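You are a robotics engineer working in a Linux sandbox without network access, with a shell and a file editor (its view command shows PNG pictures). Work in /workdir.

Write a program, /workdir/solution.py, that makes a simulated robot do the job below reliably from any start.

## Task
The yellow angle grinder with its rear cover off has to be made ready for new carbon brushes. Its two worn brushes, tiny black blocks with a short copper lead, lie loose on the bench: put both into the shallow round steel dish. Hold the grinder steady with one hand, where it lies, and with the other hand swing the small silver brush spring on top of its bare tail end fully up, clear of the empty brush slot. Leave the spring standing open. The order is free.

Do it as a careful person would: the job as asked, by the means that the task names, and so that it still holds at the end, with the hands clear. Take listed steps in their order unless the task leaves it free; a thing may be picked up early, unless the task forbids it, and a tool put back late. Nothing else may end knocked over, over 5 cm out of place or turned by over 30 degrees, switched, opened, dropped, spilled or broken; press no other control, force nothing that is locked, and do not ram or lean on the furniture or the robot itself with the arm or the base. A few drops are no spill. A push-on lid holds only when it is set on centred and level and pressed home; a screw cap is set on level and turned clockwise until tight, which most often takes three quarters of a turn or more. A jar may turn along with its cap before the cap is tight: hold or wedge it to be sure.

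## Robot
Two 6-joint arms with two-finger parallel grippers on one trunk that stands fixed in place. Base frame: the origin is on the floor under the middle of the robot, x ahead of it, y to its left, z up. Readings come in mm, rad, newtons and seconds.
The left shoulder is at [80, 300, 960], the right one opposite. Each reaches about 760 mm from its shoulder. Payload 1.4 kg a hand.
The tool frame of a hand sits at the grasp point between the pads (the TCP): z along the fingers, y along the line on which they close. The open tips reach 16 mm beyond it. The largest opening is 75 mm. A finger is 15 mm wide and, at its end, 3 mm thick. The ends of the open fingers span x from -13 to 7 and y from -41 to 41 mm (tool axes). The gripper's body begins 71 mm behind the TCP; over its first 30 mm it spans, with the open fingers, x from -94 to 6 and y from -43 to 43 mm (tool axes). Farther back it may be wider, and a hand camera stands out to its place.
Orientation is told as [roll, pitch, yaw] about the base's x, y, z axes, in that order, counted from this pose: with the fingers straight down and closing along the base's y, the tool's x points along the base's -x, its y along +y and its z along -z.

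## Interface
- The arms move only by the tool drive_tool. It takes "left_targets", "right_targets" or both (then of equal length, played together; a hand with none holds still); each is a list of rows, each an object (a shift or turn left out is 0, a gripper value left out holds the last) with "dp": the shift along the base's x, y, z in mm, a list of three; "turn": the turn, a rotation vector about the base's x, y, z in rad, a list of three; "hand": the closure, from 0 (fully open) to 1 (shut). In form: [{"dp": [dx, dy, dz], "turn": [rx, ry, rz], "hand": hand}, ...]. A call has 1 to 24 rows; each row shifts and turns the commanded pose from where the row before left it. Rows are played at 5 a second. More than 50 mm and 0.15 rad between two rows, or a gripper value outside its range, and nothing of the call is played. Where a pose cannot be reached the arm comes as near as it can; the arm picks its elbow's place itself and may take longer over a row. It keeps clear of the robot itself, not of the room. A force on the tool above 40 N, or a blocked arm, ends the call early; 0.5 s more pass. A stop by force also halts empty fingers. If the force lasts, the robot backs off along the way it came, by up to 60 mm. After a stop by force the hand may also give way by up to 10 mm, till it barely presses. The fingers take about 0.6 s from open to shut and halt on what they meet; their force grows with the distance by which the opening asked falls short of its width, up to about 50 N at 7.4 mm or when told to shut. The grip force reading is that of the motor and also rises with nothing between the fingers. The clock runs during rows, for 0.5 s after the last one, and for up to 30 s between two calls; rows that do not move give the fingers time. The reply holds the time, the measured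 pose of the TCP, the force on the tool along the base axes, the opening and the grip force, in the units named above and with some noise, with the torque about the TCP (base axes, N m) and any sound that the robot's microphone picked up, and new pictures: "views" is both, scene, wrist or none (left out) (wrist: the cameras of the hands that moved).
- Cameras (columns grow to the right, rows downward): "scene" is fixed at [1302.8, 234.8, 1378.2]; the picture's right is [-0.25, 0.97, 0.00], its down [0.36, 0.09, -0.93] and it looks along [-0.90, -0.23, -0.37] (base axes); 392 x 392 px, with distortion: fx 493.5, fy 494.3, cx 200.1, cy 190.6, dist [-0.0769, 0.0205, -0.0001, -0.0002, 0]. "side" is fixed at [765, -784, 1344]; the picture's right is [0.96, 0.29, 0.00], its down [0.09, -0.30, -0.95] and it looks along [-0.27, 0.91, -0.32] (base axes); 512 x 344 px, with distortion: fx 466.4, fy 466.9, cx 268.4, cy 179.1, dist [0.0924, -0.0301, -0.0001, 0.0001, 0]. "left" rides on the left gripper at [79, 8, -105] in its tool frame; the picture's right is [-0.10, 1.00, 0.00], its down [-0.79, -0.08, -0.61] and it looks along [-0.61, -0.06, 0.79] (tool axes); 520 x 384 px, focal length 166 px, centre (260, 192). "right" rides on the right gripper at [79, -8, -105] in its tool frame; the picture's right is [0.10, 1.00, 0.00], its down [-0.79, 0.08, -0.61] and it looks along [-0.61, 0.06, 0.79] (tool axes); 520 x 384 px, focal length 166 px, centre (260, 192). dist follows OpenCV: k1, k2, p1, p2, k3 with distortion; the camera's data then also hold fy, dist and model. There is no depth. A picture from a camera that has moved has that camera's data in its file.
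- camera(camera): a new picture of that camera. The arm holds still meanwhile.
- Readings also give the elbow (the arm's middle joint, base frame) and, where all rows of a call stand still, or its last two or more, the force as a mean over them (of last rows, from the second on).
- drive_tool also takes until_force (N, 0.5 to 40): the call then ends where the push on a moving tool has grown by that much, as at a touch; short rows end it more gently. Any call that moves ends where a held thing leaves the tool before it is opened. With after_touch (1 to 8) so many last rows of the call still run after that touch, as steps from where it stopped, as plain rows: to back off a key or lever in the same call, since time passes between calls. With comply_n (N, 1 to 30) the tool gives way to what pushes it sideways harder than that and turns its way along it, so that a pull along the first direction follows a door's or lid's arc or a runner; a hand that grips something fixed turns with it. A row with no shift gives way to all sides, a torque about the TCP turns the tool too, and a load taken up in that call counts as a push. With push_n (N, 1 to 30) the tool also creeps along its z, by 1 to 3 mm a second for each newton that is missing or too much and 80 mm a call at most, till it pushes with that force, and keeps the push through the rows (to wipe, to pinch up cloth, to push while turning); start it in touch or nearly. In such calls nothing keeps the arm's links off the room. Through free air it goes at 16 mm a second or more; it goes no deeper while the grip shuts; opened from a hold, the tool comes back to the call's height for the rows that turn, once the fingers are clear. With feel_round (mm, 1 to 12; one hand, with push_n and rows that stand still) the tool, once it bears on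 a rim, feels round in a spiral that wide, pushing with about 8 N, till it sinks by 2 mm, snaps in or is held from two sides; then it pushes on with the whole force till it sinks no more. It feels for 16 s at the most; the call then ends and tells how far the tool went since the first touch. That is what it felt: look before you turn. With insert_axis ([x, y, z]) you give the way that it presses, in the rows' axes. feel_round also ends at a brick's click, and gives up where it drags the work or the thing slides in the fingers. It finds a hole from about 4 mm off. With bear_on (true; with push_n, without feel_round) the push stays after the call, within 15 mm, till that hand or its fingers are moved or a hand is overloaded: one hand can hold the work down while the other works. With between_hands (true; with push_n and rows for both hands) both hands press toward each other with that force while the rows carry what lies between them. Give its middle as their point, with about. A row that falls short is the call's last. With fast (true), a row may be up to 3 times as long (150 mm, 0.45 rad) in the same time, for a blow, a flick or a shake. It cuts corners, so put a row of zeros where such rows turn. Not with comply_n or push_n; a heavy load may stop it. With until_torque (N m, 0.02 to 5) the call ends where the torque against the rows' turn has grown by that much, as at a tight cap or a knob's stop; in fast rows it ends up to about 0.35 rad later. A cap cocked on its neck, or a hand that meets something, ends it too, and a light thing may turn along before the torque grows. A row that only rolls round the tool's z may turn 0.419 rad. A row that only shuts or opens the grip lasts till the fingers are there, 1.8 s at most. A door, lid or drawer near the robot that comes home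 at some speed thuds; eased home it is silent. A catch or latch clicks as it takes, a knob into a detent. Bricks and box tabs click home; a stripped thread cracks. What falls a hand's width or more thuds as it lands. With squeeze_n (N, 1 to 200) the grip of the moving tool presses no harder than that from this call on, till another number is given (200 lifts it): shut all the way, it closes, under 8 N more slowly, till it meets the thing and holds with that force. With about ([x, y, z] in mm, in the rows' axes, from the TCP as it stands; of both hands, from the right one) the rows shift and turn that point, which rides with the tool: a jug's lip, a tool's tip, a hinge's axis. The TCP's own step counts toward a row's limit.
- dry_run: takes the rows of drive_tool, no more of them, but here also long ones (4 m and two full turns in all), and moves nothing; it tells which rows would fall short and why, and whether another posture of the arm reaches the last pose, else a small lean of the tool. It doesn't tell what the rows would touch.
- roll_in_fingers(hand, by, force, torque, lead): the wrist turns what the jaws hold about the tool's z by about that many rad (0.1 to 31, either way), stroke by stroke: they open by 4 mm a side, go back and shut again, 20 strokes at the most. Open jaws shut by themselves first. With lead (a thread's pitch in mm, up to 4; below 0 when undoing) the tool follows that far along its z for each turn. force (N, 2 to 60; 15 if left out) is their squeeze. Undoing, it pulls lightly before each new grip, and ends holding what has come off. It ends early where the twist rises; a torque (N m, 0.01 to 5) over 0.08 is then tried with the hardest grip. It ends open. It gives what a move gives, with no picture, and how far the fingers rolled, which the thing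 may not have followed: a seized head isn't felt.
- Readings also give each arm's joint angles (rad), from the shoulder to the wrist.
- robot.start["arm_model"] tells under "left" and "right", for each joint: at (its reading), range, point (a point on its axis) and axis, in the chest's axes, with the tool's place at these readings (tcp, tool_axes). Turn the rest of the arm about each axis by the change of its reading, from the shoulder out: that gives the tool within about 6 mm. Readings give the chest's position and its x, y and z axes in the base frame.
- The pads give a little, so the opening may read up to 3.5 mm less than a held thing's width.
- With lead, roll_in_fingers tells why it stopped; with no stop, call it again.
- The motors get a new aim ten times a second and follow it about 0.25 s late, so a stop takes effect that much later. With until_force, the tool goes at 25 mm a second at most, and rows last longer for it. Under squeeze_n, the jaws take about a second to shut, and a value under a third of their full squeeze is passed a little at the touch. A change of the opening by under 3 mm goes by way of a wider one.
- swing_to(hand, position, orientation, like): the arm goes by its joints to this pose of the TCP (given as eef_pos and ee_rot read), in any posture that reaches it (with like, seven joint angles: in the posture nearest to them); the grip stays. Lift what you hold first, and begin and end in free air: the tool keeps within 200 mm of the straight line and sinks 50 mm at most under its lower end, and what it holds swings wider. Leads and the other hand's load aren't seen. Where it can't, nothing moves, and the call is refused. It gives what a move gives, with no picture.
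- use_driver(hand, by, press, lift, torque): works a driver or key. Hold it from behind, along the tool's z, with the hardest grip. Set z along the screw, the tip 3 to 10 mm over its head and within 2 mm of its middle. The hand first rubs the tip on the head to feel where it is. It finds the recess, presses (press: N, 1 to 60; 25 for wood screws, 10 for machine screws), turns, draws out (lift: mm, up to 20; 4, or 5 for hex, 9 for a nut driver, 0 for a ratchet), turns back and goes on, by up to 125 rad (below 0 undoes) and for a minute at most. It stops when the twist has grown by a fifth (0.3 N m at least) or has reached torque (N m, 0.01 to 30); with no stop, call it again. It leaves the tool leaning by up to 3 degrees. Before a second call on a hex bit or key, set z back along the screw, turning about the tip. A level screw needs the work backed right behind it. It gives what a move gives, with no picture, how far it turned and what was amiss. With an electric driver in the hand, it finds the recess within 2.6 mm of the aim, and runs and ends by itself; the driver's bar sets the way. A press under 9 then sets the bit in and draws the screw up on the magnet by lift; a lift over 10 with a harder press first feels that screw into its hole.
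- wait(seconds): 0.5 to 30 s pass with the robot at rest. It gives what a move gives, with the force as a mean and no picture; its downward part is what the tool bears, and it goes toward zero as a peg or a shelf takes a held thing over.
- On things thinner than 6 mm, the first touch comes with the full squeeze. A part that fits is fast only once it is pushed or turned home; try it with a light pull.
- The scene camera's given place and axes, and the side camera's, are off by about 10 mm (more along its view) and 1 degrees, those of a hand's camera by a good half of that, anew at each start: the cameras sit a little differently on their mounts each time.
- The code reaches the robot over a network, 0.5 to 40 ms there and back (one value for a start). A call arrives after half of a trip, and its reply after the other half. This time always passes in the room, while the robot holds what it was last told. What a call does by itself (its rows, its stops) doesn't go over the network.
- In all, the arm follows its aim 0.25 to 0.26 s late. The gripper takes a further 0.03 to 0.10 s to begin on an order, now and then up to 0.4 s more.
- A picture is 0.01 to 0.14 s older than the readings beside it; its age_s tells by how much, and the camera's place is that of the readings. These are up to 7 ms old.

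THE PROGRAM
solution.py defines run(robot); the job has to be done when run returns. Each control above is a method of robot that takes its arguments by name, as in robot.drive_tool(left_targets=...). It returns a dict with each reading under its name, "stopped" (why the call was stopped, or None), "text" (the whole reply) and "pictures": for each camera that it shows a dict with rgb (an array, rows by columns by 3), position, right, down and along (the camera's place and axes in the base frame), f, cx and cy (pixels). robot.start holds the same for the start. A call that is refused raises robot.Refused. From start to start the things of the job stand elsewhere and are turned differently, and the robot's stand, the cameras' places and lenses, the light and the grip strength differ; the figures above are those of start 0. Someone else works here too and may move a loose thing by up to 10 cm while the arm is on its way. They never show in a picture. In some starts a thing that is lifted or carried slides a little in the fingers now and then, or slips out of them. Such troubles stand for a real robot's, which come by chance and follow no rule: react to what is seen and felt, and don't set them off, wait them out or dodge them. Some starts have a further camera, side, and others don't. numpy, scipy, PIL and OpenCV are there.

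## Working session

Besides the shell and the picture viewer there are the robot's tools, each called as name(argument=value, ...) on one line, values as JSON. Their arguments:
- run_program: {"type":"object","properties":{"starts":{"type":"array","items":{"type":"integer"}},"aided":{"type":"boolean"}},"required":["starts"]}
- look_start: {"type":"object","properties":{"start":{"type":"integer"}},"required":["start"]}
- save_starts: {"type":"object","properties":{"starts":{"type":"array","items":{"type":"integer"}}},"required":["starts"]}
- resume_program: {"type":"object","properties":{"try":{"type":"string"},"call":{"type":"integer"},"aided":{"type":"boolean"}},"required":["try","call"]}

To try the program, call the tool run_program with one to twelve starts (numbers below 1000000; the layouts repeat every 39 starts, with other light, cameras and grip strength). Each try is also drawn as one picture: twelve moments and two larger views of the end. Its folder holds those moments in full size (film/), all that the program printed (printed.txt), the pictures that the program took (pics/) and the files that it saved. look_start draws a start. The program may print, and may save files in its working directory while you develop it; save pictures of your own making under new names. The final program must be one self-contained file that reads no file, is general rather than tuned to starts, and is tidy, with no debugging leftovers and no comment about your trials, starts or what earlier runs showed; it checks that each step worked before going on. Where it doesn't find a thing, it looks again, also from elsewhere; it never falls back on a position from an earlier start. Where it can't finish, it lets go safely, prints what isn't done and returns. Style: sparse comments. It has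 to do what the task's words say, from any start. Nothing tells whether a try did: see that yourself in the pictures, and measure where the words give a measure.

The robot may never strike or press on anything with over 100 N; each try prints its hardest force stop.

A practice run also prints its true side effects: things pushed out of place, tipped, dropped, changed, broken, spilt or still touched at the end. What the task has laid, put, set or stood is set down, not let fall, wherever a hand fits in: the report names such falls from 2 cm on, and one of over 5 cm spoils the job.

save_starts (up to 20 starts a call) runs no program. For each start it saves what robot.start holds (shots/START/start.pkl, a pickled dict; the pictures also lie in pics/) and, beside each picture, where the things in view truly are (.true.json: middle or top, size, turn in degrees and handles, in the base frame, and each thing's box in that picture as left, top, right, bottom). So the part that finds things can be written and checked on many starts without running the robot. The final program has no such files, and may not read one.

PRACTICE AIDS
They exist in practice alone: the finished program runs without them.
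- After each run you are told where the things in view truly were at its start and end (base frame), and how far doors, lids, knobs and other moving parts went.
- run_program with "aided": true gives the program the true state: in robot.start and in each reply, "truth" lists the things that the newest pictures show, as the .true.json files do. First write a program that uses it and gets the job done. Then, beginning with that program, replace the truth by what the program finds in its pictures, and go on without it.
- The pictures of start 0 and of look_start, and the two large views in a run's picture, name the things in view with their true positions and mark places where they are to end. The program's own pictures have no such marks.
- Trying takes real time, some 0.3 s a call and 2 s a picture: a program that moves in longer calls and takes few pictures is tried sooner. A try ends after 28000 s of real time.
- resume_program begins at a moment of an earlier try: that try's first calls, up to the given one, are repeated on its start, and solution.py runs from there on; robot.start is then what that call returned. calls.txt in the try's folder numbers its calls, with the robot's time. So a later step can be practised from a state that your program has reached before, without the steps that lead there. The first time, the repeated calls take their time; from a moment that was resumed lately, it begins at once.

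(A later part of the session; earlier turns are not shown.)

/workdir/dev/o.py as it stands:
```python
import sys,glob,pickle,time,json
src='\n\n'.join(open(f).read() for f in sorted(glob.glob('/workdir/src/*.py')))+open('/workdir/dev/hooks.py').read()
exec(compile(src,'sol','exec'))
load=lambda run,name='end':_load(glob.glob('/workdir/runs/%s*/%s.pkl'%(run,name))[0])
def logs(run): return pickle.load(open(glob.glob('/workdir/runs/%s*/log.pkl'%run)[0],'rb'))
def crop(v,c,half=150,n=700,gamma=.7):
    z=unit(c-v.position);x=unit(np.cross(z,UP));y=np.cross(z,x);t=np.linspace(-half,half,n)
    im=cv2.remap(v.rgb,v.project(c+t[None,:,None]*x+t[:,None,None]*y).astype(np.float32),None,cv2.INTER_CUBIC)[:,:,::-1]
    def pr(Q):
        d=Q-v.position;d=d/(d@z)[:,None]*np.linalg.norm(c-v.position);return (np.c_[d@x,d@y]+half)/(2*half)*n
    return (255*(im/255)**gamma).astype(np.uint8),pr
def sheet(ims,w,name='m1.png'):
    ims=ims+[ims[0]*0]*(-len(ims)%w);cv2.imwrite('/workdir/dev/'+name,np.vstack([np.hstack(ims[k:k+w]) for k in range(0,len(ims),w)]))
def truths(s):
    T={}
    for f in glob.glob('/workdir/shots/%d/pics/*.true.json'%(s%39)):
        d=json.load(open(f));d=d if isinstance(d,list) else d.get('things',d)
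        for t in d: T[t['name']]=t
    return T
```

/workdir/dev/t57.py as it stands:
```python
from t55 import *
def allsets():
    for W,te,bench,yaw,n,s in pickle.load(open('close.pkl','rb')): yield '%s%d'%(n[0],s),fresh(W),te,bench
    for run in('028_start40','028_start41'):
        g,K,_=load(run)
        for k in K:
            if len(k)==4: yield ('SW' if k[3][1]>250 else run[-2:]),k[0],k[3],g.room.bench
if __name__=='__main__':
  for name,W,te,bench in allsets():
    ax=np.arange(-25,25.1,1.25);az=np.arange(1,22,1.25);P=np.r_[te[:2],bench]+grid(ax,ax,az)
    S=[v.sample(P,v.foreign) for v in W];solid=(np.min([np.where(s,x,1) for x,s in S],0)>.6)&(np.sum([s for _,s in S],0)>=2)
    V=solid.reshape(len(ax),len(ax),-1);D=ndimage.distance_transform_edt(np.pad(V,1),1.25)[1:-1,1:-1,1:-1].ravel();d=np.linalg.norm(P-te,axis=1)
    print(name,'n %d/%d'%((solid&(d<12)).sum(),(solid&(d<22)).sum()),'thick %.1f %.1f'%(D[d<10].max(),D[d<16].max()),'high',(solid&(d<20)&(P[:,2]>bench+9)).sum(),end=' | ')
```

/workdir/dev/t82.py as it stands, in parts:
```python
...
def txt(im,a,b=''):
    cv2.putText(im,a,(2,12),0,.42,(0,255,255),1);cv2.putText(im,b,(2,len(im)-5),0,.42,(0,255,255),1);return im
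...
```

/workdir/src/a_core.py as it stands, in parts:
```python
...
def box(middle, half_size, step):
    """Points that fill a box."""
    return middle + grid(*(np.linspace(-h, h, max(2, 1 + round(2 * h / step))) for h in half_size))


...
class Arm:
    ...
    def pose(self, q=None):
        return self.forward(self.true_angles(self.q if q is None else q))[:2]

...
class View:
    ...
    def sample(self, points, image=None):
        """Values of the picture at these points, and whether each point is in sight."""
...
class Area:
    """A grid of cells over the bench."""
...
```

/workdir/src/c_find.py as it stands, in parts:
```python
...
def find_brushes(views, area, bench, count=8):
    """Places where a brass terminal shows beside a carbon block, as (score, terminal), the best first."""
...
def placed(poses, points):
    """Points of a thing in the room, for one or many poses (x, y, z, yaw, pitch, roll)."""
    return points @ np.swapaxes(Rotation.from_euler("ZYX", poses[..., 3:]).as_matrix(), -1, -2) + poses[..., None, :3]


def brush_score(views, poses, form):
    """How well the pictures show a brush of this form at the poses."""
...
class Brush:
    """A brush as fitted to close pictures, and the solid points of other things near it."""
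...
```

run_program(starts=[91,60,51,77])

```text
start 91: the program ran to its end; ended at 451 s after 255 calls; force stops 0; side effects: none; picture: runs/033_start91/film.png
truly, at the start (base frame, mm): worn carbon brush middle [709.0, -41.0, 927.0], turned 149.0 degrees; steel parts dish middle [715.0, 80.0, 941.0], turned -90.0 degrees; used carbon brush middle [700.0, -76.0, 927.0], turned -90.0 degrees; angle grinder middle [581.0, 182.0, 959.0], turned 0.0 degrees; worn grinding disc middle [580.0, 298.0, 938.0], turned -90.0 degrees; disc guard middle [590.0, 269.0, 940.0], turned to -0.0 degrees (shut -40.0, open 40.0); rear cover middle [580.0, -241.0, 950.0], turned 1.0 degrees; spindle lock button middle [570.0, 257.0, 1002.0], slid to -0.0 (shut 0.0, open 4.0); solder spool middle [559.0, 442.0, 938.0], turned -90.0 degrees; grinder switch middle [615.0, 171.0, 963.0], slid to -0.0 (shut 0.0, open 12.0); cross-head screwdriver middle [569.0, -63.0, 928.0], turned -66.0 degrees; grinder cord middle [679.0, -331.0, 929.0]; tape hook middle [653.0, 448.0, 937.0], slid to -0.0 (shut 0.0, open 48.0); tape measure middle [685.0, 431.0, 937.0], turned -87.0 degrees; blue lead middle [740.0, 316.0, 921.0], turned -76.0 degrees; spare switch middle [745.0, 390.0, 927.0], turned -80.0 degrees
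truly, at the end (base frame, mm): worn carbon brush middle [688.0, 56.0, 938.0], turned -58.0 degrees; steel parts dish middle [715.0, 79.0, 941.0], turned -91.0 degrees; used carbon brush middle [717.0, 69.0, 937.0], turned -31.0 degrees; angle grinder middle [581.0, 182.0, 959.0], turned 0.0 degrees; spindle lock button middle [570.0, 257.0, 1002.0], slid to -0.0 (shut 0.0, open 4.0); guard clamp lever middle [560.0, 321.0, 955.0], turned to -0.0 degrees (shut 0.0, open 70.0); worn grinding disc middle [580.0, 298.0, 938.0], turned -90.0 degrees; rear cover middle [582.0, -243.0, 950.0], turned 4.0 degrees; disc guard middle [590.0, 268.0, 940.0], turned to -0.0 degrees (shut -40.0, open 40.0); solder spool middle [559.0, 442.0, 938.0], turned -90.0 degrees; grinder switch middle [615.0, 170.0, 963.0], slid to -0.0 (shut 0.0, open 12.0); tape lock slider middle [649.0, 434.0, 937.0], slid to 0.0 (shut 0.0, open 6.0); grinder cord middle [680.0, -330.0, 928.0]; cross-head screwdriver middle [569.0, -62.0, 928.0], turned -67.0 degrees; tape hook middle [653.0, 448.0, 937.0], slid to -0.0 (shut 0.0, open 48.0); tape measure middle [685.0, 431.0, 937.0], turned -87.0 degrees
truly, parts that move: disc guard turns from -40 (shut) to 40 (open) degrees: -0 at the start, -0 to -0 on the way, -0 at the end; spindle lock button slides from 0 (shut) to 4 (open) mm: -0 at the start, -0 to -0 on the way, -0 at the end; grinder switch slides from 0 (shut) to 12 (open) mm: -0 at the start, -0 to -0 on the way, -0 at the end; tape hook slides from 0 (shut) to 48 (open) mm: -0 at the start, -0 to -0 on the way, -0 at the end; guard clamp lever turns from 0 (shut) to 70 (open) degrees: -0 at the start, -0 to -0 on the way, -0 at the end; tape lock slider slides from 0 (shut) to 6 (open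) mm: 0 at the start, 0 to 0 on the way, 0 at the end; brush box flap turns from 0 (shut) to 130 (open) degrees: -0 at the start, -0 to -0 on the way, -0 at the end; upper brush spring turns from 0 (shut) to 80 (open) degrees: 0 at the start, 0 to 80 on the way, 80 at the end
map 921.7583686867727 [714.   82.  962.8] 0.6368591880925004 [585.5 118.6 978.3  -0. ] 0.504549701283948
<map_room call 42>

lead 0.45 [701. -80. 934.] False right 3 dish [ 0. -8.  0.] 0.25 [0.53 thick 3.8 copper 0.22] close 0.53 [ 1.3  2.3 -2. ] 434
pinch cost 0.03 lean 0.97 tilt -0.52 open 18 bend 0.73 gap 15.5 [ 1.6 -0.2 -1.2] others 2
sight [0.2 0.6 1.8] 1.83 [-0.1  0.4  1.3] 1.75 [ 0.3 -0.8 -0.8] [ 0.3 -0.8 -0.8] shut 4.1 lifted 4.1
release cost 2.52 lean 1.27 tilt -0.59 bend 0.62 gap 3.8 [-11.7  -5.9  45. ]
dish [4. 0. 0.] 0.43 down [-0.2 -1.1 -1. ] 4.1
dish [2. 2. 0.] 0.72 0.49 [  6. -16. -26.] 0.09 [ -1.  -9. -23.] 
lead 0.41 [705. -36. 936.] False right 3 dish [ 2.  0. -2.] 0.38 [0.58 thick 2.8 copper 0.24] close 0.58 [ 2.9  1.9 -3.4] 247
pinch cost 0.03 lean 1.02 tilt -0.63 open 13 bend 0.78 gap 15.8 [ 0.3  0.2 -2.4] others 0
sight [-0.2  0.2  0.2] 1.73 [-0.5  0.2  0.1] 1.71 [ 1.2 -1.  -0.6] [ 0.5 -0.2 -0.4] shut 3.3 lifted 3.3
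release cost 2.84 lean 1.04 tilt -0.84 bend 0.61 gap 5.5 [-34.6  -9.4  45.7]
dish [4. 0. 0.] 0.72 down [ 0.6 -0.3 -2.4] 3.3
dish [2. 2. 0.] 0.78 0.53 [-19. -25. -24.] 0.42 [  5. -16. -26.] <stow_brushes call 137>
watch [ 3.8  2.4 -4.4  0. ] 0.91 2 0.45
body [-0.8  2.1  0.1  0. ] 0.53
above 0.20 hold [ 0.4 -8.  -2.6] [-3.7 -0.7 -0.9] 64.7 17.2
<held call 171>
push 0.20 0.80 1.0 49.0 [call 172: stopped in row 3 (left hand): the held thing left the tool; the commanded pose is now the measured one] watch [-1.8 -0.4  1.4  0. ] 0.85 5 0.46
push 0.20 0.80 1.0 49.0 sight [-1.3  0.3  0.   0. ] 0.88 level 2.8 end 7.4,-8.0,1.9 after 30
watch [ 1.6  0.7 -0.   0. ] 0.93 79 0.61
watch [-0.8  0.1  0.1  0. ] 0.90 82 0.44
<open_spring call 254>
<withdraw call 255>

start 60: the program crashed; ended at 454 s after 227 calls; force stops 0; side effects: none; picture: runs/033_start60/film.png
truly, at the start (base frame, mm): worn carbon brush middle [790.0, -69.0, 927.0], turned -113.0 degrees; steel parts dish middle [715.0, 30.0, 941.0], turned -90.0 degrees; used carbon brush middle [700.0, -126.0, 927.0], turned -90.0 degrees; angle grinder middle [581.0, 132.0, 959.0], turned 0.0 degrees; solder spool middle [559.0, 392.0, 938.0], turned -90.0 degrees; rear cover middle [580.0, -291.0, 950.0], turned 1.0 degrees; worn grinding disc middle [580.0, 248.0, 938.0], turned -90.0 degrees; disc guard middle [590.0, 219.0, 940.0], turned to -0.0 degrees (shut -40.0, open 40.0); spindle lock button middle [570.0, 207.0, 1002.0], slid to -0.0 (shut 0.0, open 4.0); cover screw middle [569.0, -458.0, 923.0], turned -140.0 degrees; cross-head screwdriver middle [569.0, -113.0, 928.0], turned -66.0 degrees; grinder switch middle [615.0, 121.0, 963.0], slid to -0.0 (shut 0.0, open 12.0); grinder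 cord middle [679.0, -381.0, 929.0]; tape measure middle [685.0, 381.0, 937.0], turned -87.0 degrees; soldering gun middle [637.0, 607.0, 936.0], turned -103.0 degrees; side handle middle [514.0, 610.0, 941.0], turned 172.0 degrees
truly, at the end (base frame, mm): worn carbon brush middle [790.0, -69.0, 927.0], turned -113.0 degrees; steel parts dish middle [715.0, 30.0, 941.0], turned -90.0 degrees; used carbon brush middle [704.0, 45.0, 937.0], turned 12.0 degrees; angle grinder middle [581.0, 132.0, 959.0], turned 0.0 degrees; tape hook middle [655.0, 407.0, 937.0], slid to -0.0 (shut 0.0, open 48.0); tape measure middle [687.0, 391.0, 937.0], turned -86.0 degrees; soldering gun trigger middle [618.0, 559.0, 938.0], slid to -0.0 (shut 0.0, open 6.0); soldering gun middle [637.0, 607.0, 936.0], turned -103.0 degrees; spare switch rocker middle [734.0, 338.0, 927.0], turned to -10.0 degrees (shut -10.0, open 10.0); spare switch middle [745.0, 340.0, 927.0], turned -80.0 degrees; rear cover middle [580.0, -291.0, 950.0], turned 1.0 degrees; soldering gun cord middle [819.0, 643.0, 932.0]; solder spool middle [559.0, 392.0, 938.0], turned -90.0 degrees; flat screwdriver middle [842.0, 283.0, 930.0], turned 110.0 degrees; side handle middle [514.0, 610.0, 941.0], turned 172.0 degrees; dusting brush middle [940.0, 510.0, 928.0], turned -82.0 degrees
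truly, parts that move: disc guard turns from -40 (shut) to 40 (open) degrees: -0 at the start, -0 to -0 on the way, -0 at the end; spindle lock button slides from 0 (shut) to 4 (open) mm: -0 at the start, -0 to -0 on the way, -0 at the end; grinder switch slides from 0 (shut) to 12 (open) mm: -0 at the start, -0 to -0 on the way, -0 at the end; guard clamp lever turns from 0 (shut) to 70 (open) degrees: -0 at the start, -0 to -0 on the way, -0 at the end; tape lock slider slides from 0 (shut) to 6 (open) mm: 0 at the start, 0 to 0 on the way, 0 at the end; tape hook slides from 0 (shut) to 48 (open) mm: -0 at the start, -0 to -0 on the way, -0 at the end; spare switch rocker turns from -10 (shut) to 10 (open) degrees: -10 at the start, -10 to -10 on the way, -10 at the end; brush box flap turns from 0 (shut) to 130 (open) degrees: -0 at the start, -0 to -0 on the way, -0 at the end
 [ 0.1 -0.   0.4] 1.46 [ 2.4  1.2 -1.3] [ 0.8 -0.8  0.2] shut 6.1 lifted 6.1
release cost 0.80 lean 0.98 tilt 0.82 bend 0.72 gap 5.0 [-17.5   5.1  35.2]
dish [2. 2. 0.] 0.84 down [-0.7  1.2 -0.9] 6.1
dish [0. 2. 0.] 0.80 0.44 [ -4.  13. -26.] 0.09 [-12.  15. -26.] 
lead 0.45 [761. 288. 930.] False left 3 dish [-2. 20.  2.] 0.19 [0.56 thick 8.0 copper 0.04] close 0.01 [ 2.  -0.5 -3. ] 4617

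lead 0.28 [742. 305. 933.] False left 3 dish [-2. 52.  4.] 0.06 [0.54 thick 8.1 copper 0.97] close 0.54 [ 7.5  1.5 -7.4] 6004
pinch cost 1.25 lean 0.92 tilt 0.18 open 12 bend 0.54 gap 4.2 [-2.8 -0.5 10.5] others 4642
sight [ 0.2 -2.8  1.3] 3.49 [-0.3 -3.8 -1.6] 2.38 [-2.8 -1.2 -0.5] [ 0.1  0.9 -0.1] shut 0.9 
lead 1.00 [750. 307. 920.] False left 3 dish [10. 82.  2.] 0.12 [0.60 thick 9.1 copper 0.98] close 0.60 [ 1.5 -0.   3.7] 6878
pinch cost 1.50 lean 0.69 tilt -0.60 open 13 bend 0.50 gap 11.6 [20.1 10.4  5.4] others 5673
sight [1.8 0.  0.8] 3.58 [call 168: stopped in row 2 (left hand): the arm was blocked (hand on something outside); the commanded pose is now the measured one] [-0.3 -0.3 -0.3] 3.45 [ 10.2 -18.3 -14.9] [call 178: stopped in row 2 (left hand): the arm was blocked (hand on something outside); the commanded pose is now the measured one] [ 11.9 -20.5 -13.2] shut 0.4 
lead 1.00 [751. 305. 920.] False left 3 dish [ 2.  6. -4.] 0.23 [0.57 thick 5.7 copper 0.05] close 0.07 [ 14.1 -20.    3.8] 3291

lead 0.26 [751. 305. 920.] True left 4 dish [-8. 52. -4.] 0.09 
lead 0.19 [ 782. -104.  933.] False right 3 dish [ 2. -2. -4.] 0.57 [0.35 thick 2.5 copper 0.07] close 0.17 [ 3.1 -1.9 -4.9] 128

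lead 0.19 [760. 329. 925.] False left 3 Traceback (most recent call last):
  File "<frozen runpy>", line 203, in _run_module_as_main
  File "<frozen runpy>", line 88, in _run_code
  File "solution.py", line 1582, in run
    try: _run(rec)
         ~~~~^^^^^
  File "solution.py", line 1537, in run
    step(rig)
    ~~~~^^^^^
  File "solution.py", line 1319, in stow_brushes
    arm, brush = search.next_brush()
                 ~~~~~~~~~~~~~~~~~^^
  File "solution.py", line 1296, in next_brush
    track_dish(room, views, 18)
    ~~~~~~~~~~^^^^^^^^^^^^^^^^^
  File "solution.py", line 1211, in track_dish
    print("dish", dish - room.dish, "%.2f" % fit, end=" ")  #dbg
                  ~~~~~^~~~~~~~~~~
TypeError: unsupported operand type(s) for -: 'NoneType' and 'float'

start 51: the program ran to its end; ended at 428 s after 230 calls; force stops 0; side effects: none; picture: runs/033_start51/film.png
truly, at the start (base frame, mm): worn carbon brush middle [530.0, -139.0, 929.0], turned 105.0 degrees; steel parts dish middle [541.0, 90.0, 941.0], turned 97.0 degrees; used carbon brush middle [500.0, -76.0, 927.0], turned -90.0 degrees; angle grinder middle [381.0, 182.0, 959.0], turned 0.0 degrees; spindle lock button middle [370.0, 257.0, 1002.0], slid to -0.0 (shut 0.0, open 4.0); guard clamp lever middle [359.0, 321.0, 955.0], turned to -0.0 degrees (shut 0.0, open 70.0); worn grinding disc middle [380.0, 298.0, 938.0], turned -90.0 degrees; disc guard middle [390.0, 269.0, 940.0], turned to -0.0 degrees (shut -40.0, open 40.0); grinder switch middle [415.0, 171.0, 963.0], slid to -0.0 (shut 0.0, open 12.0); solder spool middle [359.0, 442.0, 938.0], turned -90.0 degrees; tape lock slider middle [449.0, 434.0, 937.0], slid to 0.0 (shut 0.0, open 6.0); tape hook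 middle [453.0, 448.0, 937.0], slid to -0.0 (shut 0.0, open 48.0); tape measure middle [485.0, 431.0, 937.0], turned -87.0 degrees; blue lead middle [540.0, 316.0, 921.0], turned -76.0 degrees; spare switch middle [545.0, 390.0, 927.0], turned -80.0 degrees; rear cover middle [380.0, -241.0, 950.0], turned 1.0 degrees
truly, at the end (base frame, mm): worn carbon brush middle [510.0, 106.0, 939.0], turned 94.0 degrees; steel parts dish middle [541.0, 89.0, 941.0], turned 96.0 degrees; used carbon brush middle [535.0, 96.0, 941.0], turned -69.0 degrees; angle grinder middle [381.0, 182.0, 959.0], turned 1.0 degrees; spindle lock button middle [370.0, 257.0, 1002.0], slid to -0.0 (shut 0.0, open 4.0); guard clamp lever middle [359.0, 321.0, 955.0], turned to -0.0 degrees (shut 0.0, open 70.0); disc guard middle [390.0, 269.0, 940.0], turned to 0.0 degrees (shut -40.0, open 40.0); worn grinding disc middle [380.0, 298.0, 938.0], turned -89.0 degrees; grinder switch middle [416.0, 171.0, 963.0], slid to -0.0 (shut 0.0, open 12.0); rear cover middle [380.0, -240.0, 950.0], turned 2.0 degrees; grinder cord middle [479.0, -302.0, 928.0]; blue lead middle [540.0, 316.0, 921.0], turned -76.0 degrees; tape lock slider middle [449.0, 434.0, 937.0], slid to 0.0 (shut 0.0, open 6.0); spare switch rocker middle [534.0, 388.0, 927.0], turned to -10.0 degrees (shut -10.0, open 10.0); tape measure middle [485.0, 431.0, 937.0], turned -87.0 degrees; spare switch middle [545.0, 390.0, 927.0], turned -80.0 degrees
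truly, parts that move: spindle lock button slides from 0 (shut) to 4 (open) mm: -0 at the start, -0 to -0 on the way, -0 at the end; guard clamp lever turns from 0 (shut) to 70 (open) degrees: -0 at the start, -0 to -0 on the way, -0 at the end; disc guard turns from -40 (shut) to 40 (open) degrees: -0 at the start, -0 to -0 on the way, 0 at the end; grinder switch slides from 0 (shut) to 12 (open) mm: -0 at the start, -0 to -0 on the way, -0 at the end; tape lock slider slides from 0 (shut) to 6 (open) mm: 0 at the start, 0 to 0 on the way, 0 at the end; tape hook slides from 0 (shut) to 48 (open) mm: -0 at the start, -0 to -0 on the way, -0 at the end; brush box flap turns from 0 (shut) to 130 (open) degrees: -0 at the start, -0 to -0 on the way, -0 at the end; upper brush spring turns from 0 (shut) to 80 (open) degrees: 0 at the start, 0 to 80 on the way, 80 at the end
map 926.365429802753 [520.  112.  969.4] 0.7321772271387418 [364.2 133.3 982.6   0. ] 0.49318306749438356
<map_room call 38>

lead 0.45 [488. -61. 942.] False left 3 dish [-60. -44.  -6.] 0.13 [0.60 thick 3.8 copper 0.22] close 0.60 [ 0.8 -0.5 -1.9] 486
pinch cost 0.00 lean 0.69 tilt -0.00 open 22 bend 1.12 gap 17.4 [-1.5 -0.  -4.5] others 1
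sight [-0.  -0.4  0.9] 1.34 [-0.8 -0.4  0. ] 1.12 [ 1.6  2.1 -1.1] [-0.6  0.9  0.6] shut 4.8 lifted 4.8
release cost 0.00 lean 0.70 tilt -0.05 bend 1.32 gap 37.9 [ 0.1 -0.3 30. ]
dish [-2.  2.  0.] 0.57 down [-0.6  0.4  0.3] 4.8
dish [ 0. -2.  0.] 0.68 0.36 [ -2.   1. -16.] 0.05 [ -9.  12. -28.] 
lead 0.28 [494. 369. 928.] False left 3 dish [-38.  78.  -6.] 0.11 [0.39 thick 4.5 copper 0.04] close 0.07 [18.7 24.6  6. ] 3966

lead 0.27 [ 518. -112.  942.] False right 3 dish [ 2. -4. -2.] 0.23 [0.41 thick 4.7 copper 0.32] close 0.41 [ 2.7 -0.4 -2.9] 2392
pinch cost 0.03 lean 0.64 tilt -0.03 open 22 bend 1.36 gap 19.1 [ 2.5  0.1 -0.2] others 1672
sight [-0.   1.2  1.6] 1.88 [-0.   1.2  2. ] 1.86 [-0.4  0.5 -0.2] [-0.4  0.5 -0.2] shut 5.9 lifted 5.9
release cost 0.18 lean 0.78 tilt 0.08 bend 0.89 gap 16.6 [-32.2   7.9  30. ]
dish [ 0. -2.  2.] 0.60 down [1.6 1.9 3.3] 5.6
dish [ 0.  4. -2.] 0.61 0.46 [ -2.   0. -18.] 0.43 [-30.  20. -24.] <stow_brushes call 143>
watch [ 2.4  0.5 -6.   0. ] 0.89 5 0.38
body [ 0.2  4.1 -0.2  0. ] 0.55
above 0.23 hold [-0.4  0.1  0.6] [0.5 0.4 0. ] 53.8 17.2
<held call 175>
push 0.35 0.15 1.0 63.0 sight [-0.  -1.7  0.   0. ] 0.89 level 1.4 end 7.9,-10.1,-0.4 after 13
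watch [-1.3  0.6  0.1  0. ] 0.95 82 0.60
watch [-0.3 -0.1 -0.8  0. ] 0.90 80 0.47
<open_spring call 228>
<withdraw call 230>

start 77: the program ran to its end; ended at 509 s after 301 calls; force stops 0; side effects: none; picture: runs/033_start77/film.png
truly, at the start (base frame, mm): worn carbon brush middle [736.0, -42.0, 927.0], turned 112.0 degrees; steel parts dish middle [675.0, 55.0, 941.0], turned 180.0 degrees; used carbon brush middle [650.0, -126.0, 927.0], turned -90.0 degrees; angle grinder middle [531.0, 132.0, 959.0], turned 0.0 degrees; solder spool middle [509.0, 392.0, 938.0], turned -90.0 degrees; rear cover middle [530.0, -291.0, 950.0], turned 1.0 degrees; worn grinding disc middle [530.0, 248.0, 938.0], turned -90.0 degrees; disc guard middle [540.0, 219.0, 940.0], turned to -0.0 degrees (shut -40.0, open 40.0); spindle lock button middle [520.0, 207.0, 1002.0], slid to -0.0 (shut 0.0, open 4.0); cover screw middle [519.0, -458.0, 923.0], turned -140.0 degrees; cross-head screwdriver middle [519.0, -113.0, 928.0], turned -66.0 degrees; grinder switch middle [565.0, 121.0, 963.0], slid to -0.0 (shut 0.0, open 12.0); grinder cord middle [629.0, -381.0, 929.0]; tape measure middle [635.0, 381.0, 937.0], turned -87.0 degrees; side handle middle [464.0, 610.0, 941.0], turned 172.0 degrees; soldering gun middle [587.0, 607.0, 936.0], turned -103.0 degrees
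truly, at the end (base frame, mm): worn carbon brush middle [673.0, 39.0, 937.0], turned -158.0 degrees; steel parts dish middle [675.0, 55.0, 941.0], turned 179.0 degrees; used carbon brush middle [672.0, 53.0, 937.0], turned -125.0 degrees; angle grinder middle [531.0, 132.0, 959.0], turned 1.0 degrees; spindle lock button middle [520.0, 207.0, 1002.0], slid to -0.0 (shut 0.0, open 4.0); guard clamp lever middle [509.0, 271.0, 955.0], turned to -0.0 degrees (shut 0.0, open 70.0); rear cover middle [530.0, -290.0, 950.0], turned 2.0 degrees; worn grinding disc middle [530.0, 247.0, 938.0], turned -89.0 degrees; solder spool middle [509.0, 392.0, 938.0], turned -90.0 degrees; disc guard middle [540.0, 218.0, 940.0], turned to -0.0 degrees (shut -40.0, open 40.0); cross-head screwdriver middle [519.0, -112.0, 928.0], turned -67.0 degrees; tape lock slider middle [599.0, 384.0, 937.0], slid to 0.0 (shut 0.0, open 6.0); tape hook middle [603.0, 398.0, 937.0], slid to -0.0 (shut 0.0, open 48.0); grinder switch middle [566.0, 121.0, 963.0], slid to -0.0 (shut 0.0, open 12.0); grinder cord middle [629.0, -380.0, 928.0]; tape measure middle [635.0, 381.0, 937.0], turned -87.0 degrees
truly, parts that move: disc guard turns from -40 (shut) to 40 (open) degrees: -0 at the start, -0 to -0 on the way, -0 at the end; spindle lock button slides from 0 (shut) to 4 (open) mm: -0 at the start, -0 to -0 on the way, -0 at the end; grinder switch slides from 0 (shut) to 12 (open) mm: -0 at the start, -0 to -0 on the way, -0 at the end; guard clamp lever turns from 0 (shut) to 70 (open) degrees: -0 at the start, -0 to -0 on the way, -0 at the end; tape lock slider slides from 0 (shut) to 6 (open) mm: 0 at the start, 0 to 0 on the way, 0 at the end; brush box flap turns from 0 (shut) to 130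 (open) degrees: -0 at the start, -0 to -0 on the way, -0 at the end; spare switch rocker turns from -10 (shut) to 10 (open) degrees: -10 at the start, -10 to -10 on the way, -10 at the end; upper brush spring turns from 0 (shut) to 80 (open) degrees: 0 at the start, 0 to 80 on the way, 80 at the end
map 914.0313781079333 [678.  38. 955.] 0.6841026234203758 [543.5  54.8 969.3  -0. ] 0.5330018905821499
<map_room call 42>

lead 0.48 [ 651. -148.  927.] False right 3 dish [12.  8. -4.] 0.23 [0.71 thick 3.8 copper 0.22] close 0.71 [-1.7 -0.7 -0.1] 519
pinch cost 0.03 lean 0.57 tilt 0.54 open 16 bend 0.88 gap 16.2 [ 1.2  0.  -1.7] others 11
sight [-0.6  0.9 -0.8] 1.65 [-0.9  0.8 -1.1] 1.63 [-1.6  0.3 -2.2] [-1.   0.2  0.4] shut 5.0 lifted 5.0
release cost 0.29 lean 1.08 tilt -0.39 bend 0.69 gap 9.0 [ 0.7  5.6 30. ]
dish [-6.  2.  4.] 0.49 down [ 0.2 -0.   4. ] 4.0
dish [-2.  0.  2.] 0.84 0.43 [-12.  -3. -26.] 0.15 [ -4.  -1. -26.] 
lead 0.25 [736. -56. 928.] False right 3 dish [-4. -4.  2.] 0.49 [0.59 thick 3.1 copper 0.18] close 0.59 [-2.1  0.3 -1.7] 979
pinch cost 0.28 lean 1.07 tilt -0.58 open 12 bend 0.60 gap 11.5 [5.4 0.2 2.6] others 648
sight [-0.2  0.2 -0.2] 1.26 [ 0.1 -0.2 -0.2] 1.10 [-5.3 -2.8 -2.4] [ 0.5 -1.7 -0.5] shut 0.2 
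lead 1.00 [735. -56. 914.] False right 3 dish [ 0. -2.  0.] 0.40 [0.61 thick 2.8 copper 0.21] close 0.61 [ 0.9 -4.6 12.3] 725
pinch cost 0.21 lean 1.06 tilt 0.87 open 12 bend 0.65 gap 15.4 [4.5 0.3 1.8] others 422
sight [-0.4  0.  -0.7] 1.52 [-0.1  0.6 -0.4] 1.17 [-0.3  1.9 -0.7] [ 0.5  1.1 -0.1] shut 3.6 lifted 3.6
release cost 0.54 lean 0.98 tilt -0.16 bend 0.65 gap 8.0 [-15.9 -15.6  30. ]
dish [ 2.  2. -2.] 0.54 down [-0.1  0.5 -1.6] 3.2
dish [-4.  2. -4.] 0.68 0.37 [ -6. -15. -22.] 0.37 [ -9.  -4. -20.] <stow_brushes call 187>
watch [-4.9 -3.7  0.1  0. ] 0.88 5 0.54
body [ 1.8  3.7 -1.6 -0. ] 0.56
above 0.25 hold [-1.8  0.  -0.5] [3.8 1.5 3.8] 57.2 16.2
<held call 213>
push 0.25 0.45 1.0 58.0 sight [ 1.  -0.8  0.   0. ] 0.86 level 2.1 end 7.4,-7.5,3.1 after 14
watch [ 0.6  0.  -2.3  0. ] 0.92 37 0.64
push 0.25 0.45 1.0 58.0 sight [-0.2  0.7  0.   0. ] 0.85 level 1.5 end 6.9,-8.4,2.4 after 20
watch [ 0.6 -0.  -0.4  0. ] 0.92 83 0.63
watch [-0.5  0.2  1.4  0. ] 0.92 82 0.50
<open_spring call 300>
<withdraw call 301>
```

```bash
cd /workdir/dev && head -12 ../runs/033_start60/printed.txt | cut -c1-170; cat > t85.py <<'E'
from t82 import *
out=[]
g,K,_=load('033_start60');K=[k for k in K if len(k)==4];g2,K2,_=load('033_start77');K2=[k for k in K2 if len(k)==4]
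for W,pl,sc,te in [K[2],K[3],K[5],K2[1]]:
    for v in W[:3]:
        im,pr=crop(v,te,35,220);out.append(txt(np.ascontiguousarray(im),'%.2f d%d'%(sc,np.linalg.norm(v.position-te))))
    for v in W[:3]:
        w=__import__('copy').copy(v);w.rgb=np.dstack([v.foreign*255]*3).astype(np.uint8);out.append(crop(w,te,35,220,1)[0])
sheet(out,6)
E
python t85.py
```

```text
map 920.4323196657876 [714.    2.  961.4] 0.6704790676981449 [591.2  46.9 976.8  -0. ] 0.47897622208248813
<map_room call 42>

lead 0.45 [ 694. -158.  931.] False right 3 dish [-2.  0.  0.] 0.33 [0.50 thick 2.8 copper 0.19] close 0.50 [-1.   0.5  1.2] 365
pinch cost 0.03 lean 0.80 tilt 0.56 open 13 bend 0.83 gap 15.8 [ 1.3 -0.  -1.4] others 7
sight [-0.3 -0.5 -0.1] 1.47 [ 0.1 -0.   0.4] 1.46 [ 2.4  1.2 -1.3] [ 0.8 -0.8  0.2] shut 6.1 lifted 6.1
release cost 0.80 lean 0.98 tilt 0.82 bend 0.72 gap 5.0 [-17.5   5.1  35.2]
dish [2. 2. 0.] 0.84 down [-0.7  1.2 -0.9] 6.1
dish [0. 2. 0.] 0.80 0.44 [ -4.  13. -26.] 0.09 [-12.  15. -26.] 
lead 0.45 [761. 288. 930.] False left 3 dish [-2. 20.  2.] 0.19 [0.56 thick 8.0 copper 0.04] close 0.01 [ 2.  -0.5 -3. ] 4617

lead 0.28 [742. 305. 933.] False left 3 dish [-2. 52.  4.] 0.06 [0.54 thick 8.1 copper 0.97] close 0.54 [ 7.5  1.5 -7.4] 6004
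```

View /workdir/dev/m1.png

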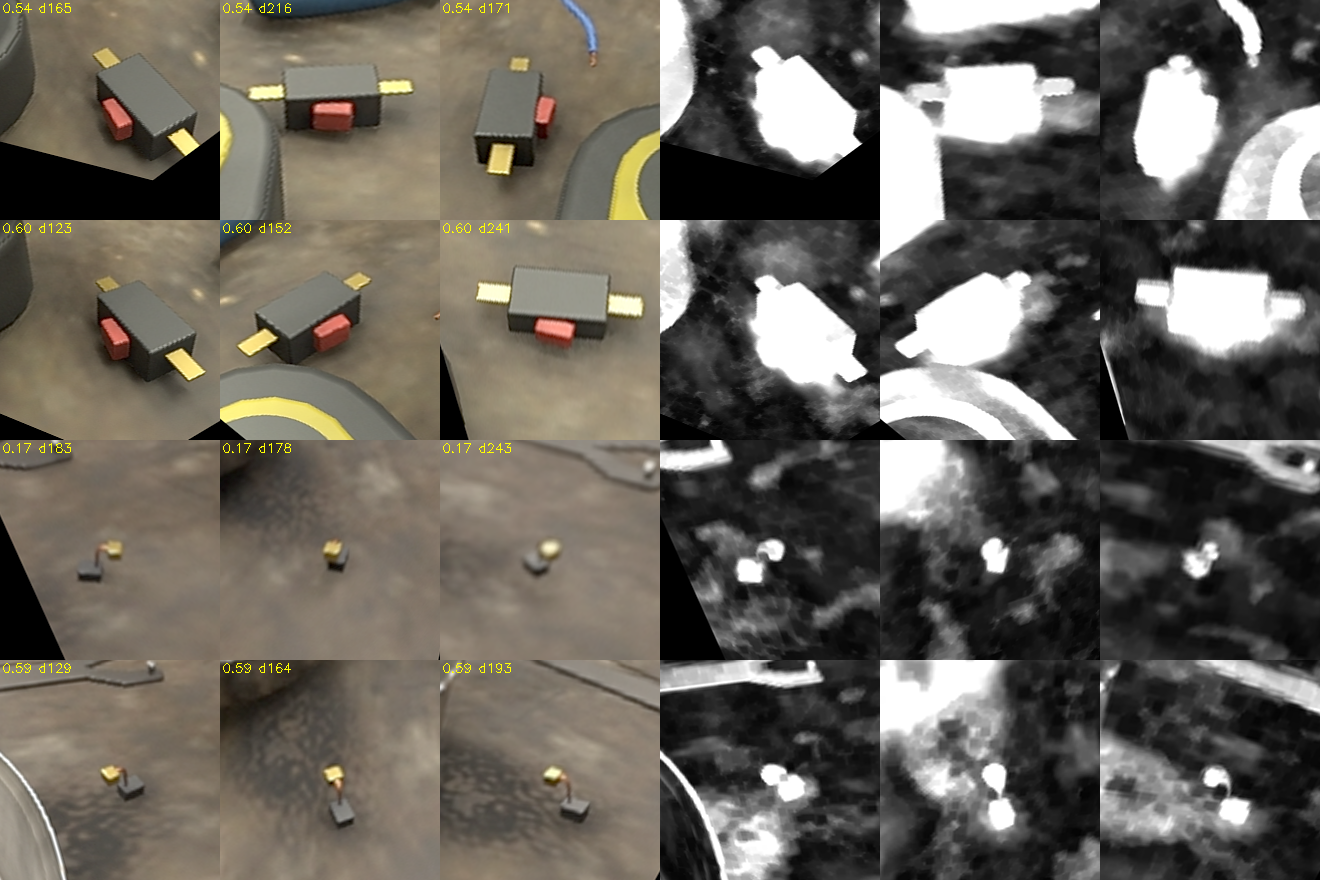

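```bash
cd /workdir/dev && cat > cs.py <<'E'
import t57
from t82 import *
import os
def sets(runs=None):
    if runs is None:
        for name,W,te,bench in t57.allsets():
            if name[0] in'wu': yield name,W,te,bench
    for run in runs or sorted(os.path.basename(r) for r in glob.glob('/workdir/runs/0*') if r[14:17]>='028' and os.path.exists(r+'/end.pkl') and r[14:17] not in('031','032')):
        g,K,_=load(run)
        for k in K:
            if len(k)==4: yield ('X' if k[3][1]>230 else '')+run[1:3]+'_'+run[9:],k[0],k[1],g.room.bench
def quiet(f,*a):
    with contextlib.redirect_stdout(io.StringIO()): return f(*a)
E
cat > t86.py <<'E'
from cs import *
def raw(v):
    small=cv2.resize(v.rgb,None,fx=.25,fy=.25,interpolation=cv2.INTER_AREA);bench=cv2.resize(cv2.medianBlur(small,25),v.rgb.shape[1::-1])
    r=np.log((cv2.GaussianBlur(v.rgb.astype(np.float32),(0,0),.6)+4)/(bench+4.));b,br=r[...,2]-r[...,0],r.mean(2)
    return ndimage.grey_closing(np.max([b/.16,-b/.35,np.abs(br)/.8],0).astype(np.float32),3)
for name,W,pl,bench in sets():
    sc,te,so=quiet(examine_brush,W,pl,bench);s0=find_brushes(W,Area(pl-30,pl+30,.5),bench,3)[0][0]
    if s0<.12 or not len(so): continue
    b=Brush(W,te,so,bench);mid,half,lead=b.form
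    P=b.grips[1]+box(0,[14,14,14],1.25);d=cKDTree(b.points).query(P)[0];P=P[(d>3.5)&(d<6.5)&(P[:,2]>b.floor+3)&(np.linalg.norm(P-b.grips[1],axis=1)<12)]
    R=[raw(v) for v in W];f=lambda P:np.min([np.where(s,x,9) for x,s in(v.sample(P,r) for v,r in zip(W,R))],0)
    o=f(b.others[b.others[:,2]>b.floor+2.5]) if (b.others[:,2]>b.floor+2.5).any() else np.zeros(0);blk=f(placed(b.pose,box(mid,np.array(half)-1,1.5)))
    if name[0]=='X' or len(b.others)>100 or sc<.4: print('%-7s s0 %.2f sc %.2f fit %.2f shell %.2f block %.1f others %s'%(name,s0,sc,brush_score(W,b.pose[None],b.form)[0],(f(P)>.6).mean(),np.median(blk),[int((o>t).sum()) for t in(.6,1,1.3,1.6)]))
E
python t86.py
```

```text
w1      s0 0.53 sc 0.53 fit 1.96 shell 0.04 block 1.2 others [144, 10, 0, 0]
w6      s0 0.62 sc 0.62 fit 1.82 shell 0.00 block 1.3 others [1214, 742, 225, 0]
w38     s0 0.50 sc 0.50 fit 2.11 shell 0.08 block 1.5 others [459, 12, 4, 0]
u38     s0 0.39 sc 0.39 fit 1.90 shell 0.00 block 1.4 others [2, 0, 0, 0]
w12     s0 0.36 sc 0.36 fit 1.90 shell 0.29 block 1.4 others [1326, 820, 222, 6]
w6      s0 0.58 sc 0.58 fit 1.94 shell 0.00 block 1.3 others [1990, 1297, 314, 1]
28_40   s0 0.47 sc 0.47 fit 2.03 shell 0.00 block 1.2 others [273, 14, 0, 0]
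28_41   s0 0.40 sc 0.40 fit 1.79 shell 0.01 block 1.5 others [7, 4, 1, 0]
X28_41  s0 0.47 sc 0.04 fit 1.70 shell 0.79 block 1.2 others [2429, 424, 224, 86]
X28_41  s0 0.39 sc 0.12 fit 0.87 shell 0.33 block 1.2 others [779, 10, 5, 0]
X28_41  s0 0.65 sc 0.10 fit 1.88 shell 0.52 block 1.3 others [1376, 855, 280, 32]
X28_41  s0 0.64 sc 0.10 fit 1.82 shell 0.59 block 1.3 others [1689, 1099, 300, 99]
X28_41  s0 0.67 sc 0.04 fit 1.73 shell 0.62 block 1.3 others [2889, 2339, 922, 106]
X28_41  s0 0.52 sc 0.05 fit 1.66 shell 0.56 block 1.2 others [2359, 1697, 96, 10]
X28_41  s0 0.51 sc 0.09 fit 1.63 shell 0.77 block 1.1 others [2790, 1295, 82, 0]
X28_41  s0 0.68 sc 0.08 fit 1.81 shell 0.56 block 1.1 others [1588, 537, 145, 40]
29_42   s0 0.70 sc 0.70 fit 1.87 shell 0.03 block 1.3 others [127, 69, 34, 6]
X29_46  s0 0.51 sc 0.05 fit 1.54 shell 0.37 block 0.9 others [1403, 588, 259, 131]
X29_46  s0 0.26 sc 0.06 fit 1.53 shell 0.61 block 1.4 others [9106, 6258, 4689, 2953]
X29_46  s0 0.51 sc 0.02 fit 1.64 shell 0.83 block 1.3 others [3152, 1878, 844, 293]
X29_46  s0 0.58 sc 0.04 fit 1.67 shell 0.58 block 1.1 others [1632, 1094, 306, 147]
X29_46  s0 0.40 sc 0.01 fit 1.69 shell 0.41 block 1.0 others [946, 296, 44, 6]
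X29_46  s0 0.55 sc 0.05 fit 1.72 shell 0.82 block 1.5 others [3484, 1118, 256, 64]
X29_46  s0 0.51 sc 0.08 fit 1.80 shell 0.61 block 1.2 others [2056, 1401, 457, 83]
29_46   s0 0.31 sc 0.31 fit 1.75 shell 0.02 block 1.3 others [20, 8, 2, 1]
X29_49  s0 0.53 sc 0.02 fit 1.83 shell 0.59 block 1.1 others [1638, 498, 154, 108]
30_52   s0 0.45 sc 0.45 fit 1.82 shell 0.03 block 1.2 others [146, 65, 16, 3]
30_52   s0 0.59 sc 0.59 fit 1.63 shell 0.07 block 1.3 others [111, 23, 6, 0]
30_52   s0 0.56 sc 0.56 fit 1.39 shell 0.14 block 1.3 others [114, 56, 22, 0]
30_52   s0 0.59 sc 0.59 fit 1.43 shell 0.15 block 1.3 others [144, 69, 25, 0]
30_52   s0 0.56 sc 0.56 fit 1.68 shell 0.14 block 1.4 others [539, 185, 52, 4]
33_51   s0 0.37 sc 0.37 fit 1.79 shell 0.01 block 1.3 others [32, 6, 0, 0]
X33_51  s0 0.22 sc 0.04 fit 1.63 shell 0.44 block 1.1 others [2519, 1079, 517, 143]
33_51   s0 0.29 sc 0.29 fit 1.84 shell 0.28 block 1.3 others [1325, 672, 213, 0]
X33_60  s0 0.55 sc 0.01 fit 1.53 shell 0.83 block 1.2 others [2549, 1692, 211, 73]
X33_60  s0 0.55 sc 0.55 fit 3.67 shell 0.67 block 1.4 others [3400, 1904, 206, 10]
X33_60  s0 0.60 sc 0.22 fit 1.67 shell 0.64 block 1.2 others [2021, 1615, 450, 119]
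X33_60  s0 0.57 sc 0.06 fit 1.63 shell 0.37 block 1.2 others [1839, 1470, 470, 156]
33_60   s0 0.36 sc 0.22 fit 1.18 shell 0.01 block 1.0 others [3, 0, 0, 0]
33_77   s0 0.52 sc 0.52 fit 1.73 shell 0.04 block 1.3 others [501, 1, 0, 0]
33_77   s0 0.52 sc 0.52 fit 1.89 shell 0.01 block 1.5 others [411, 1, 1, 1]
```

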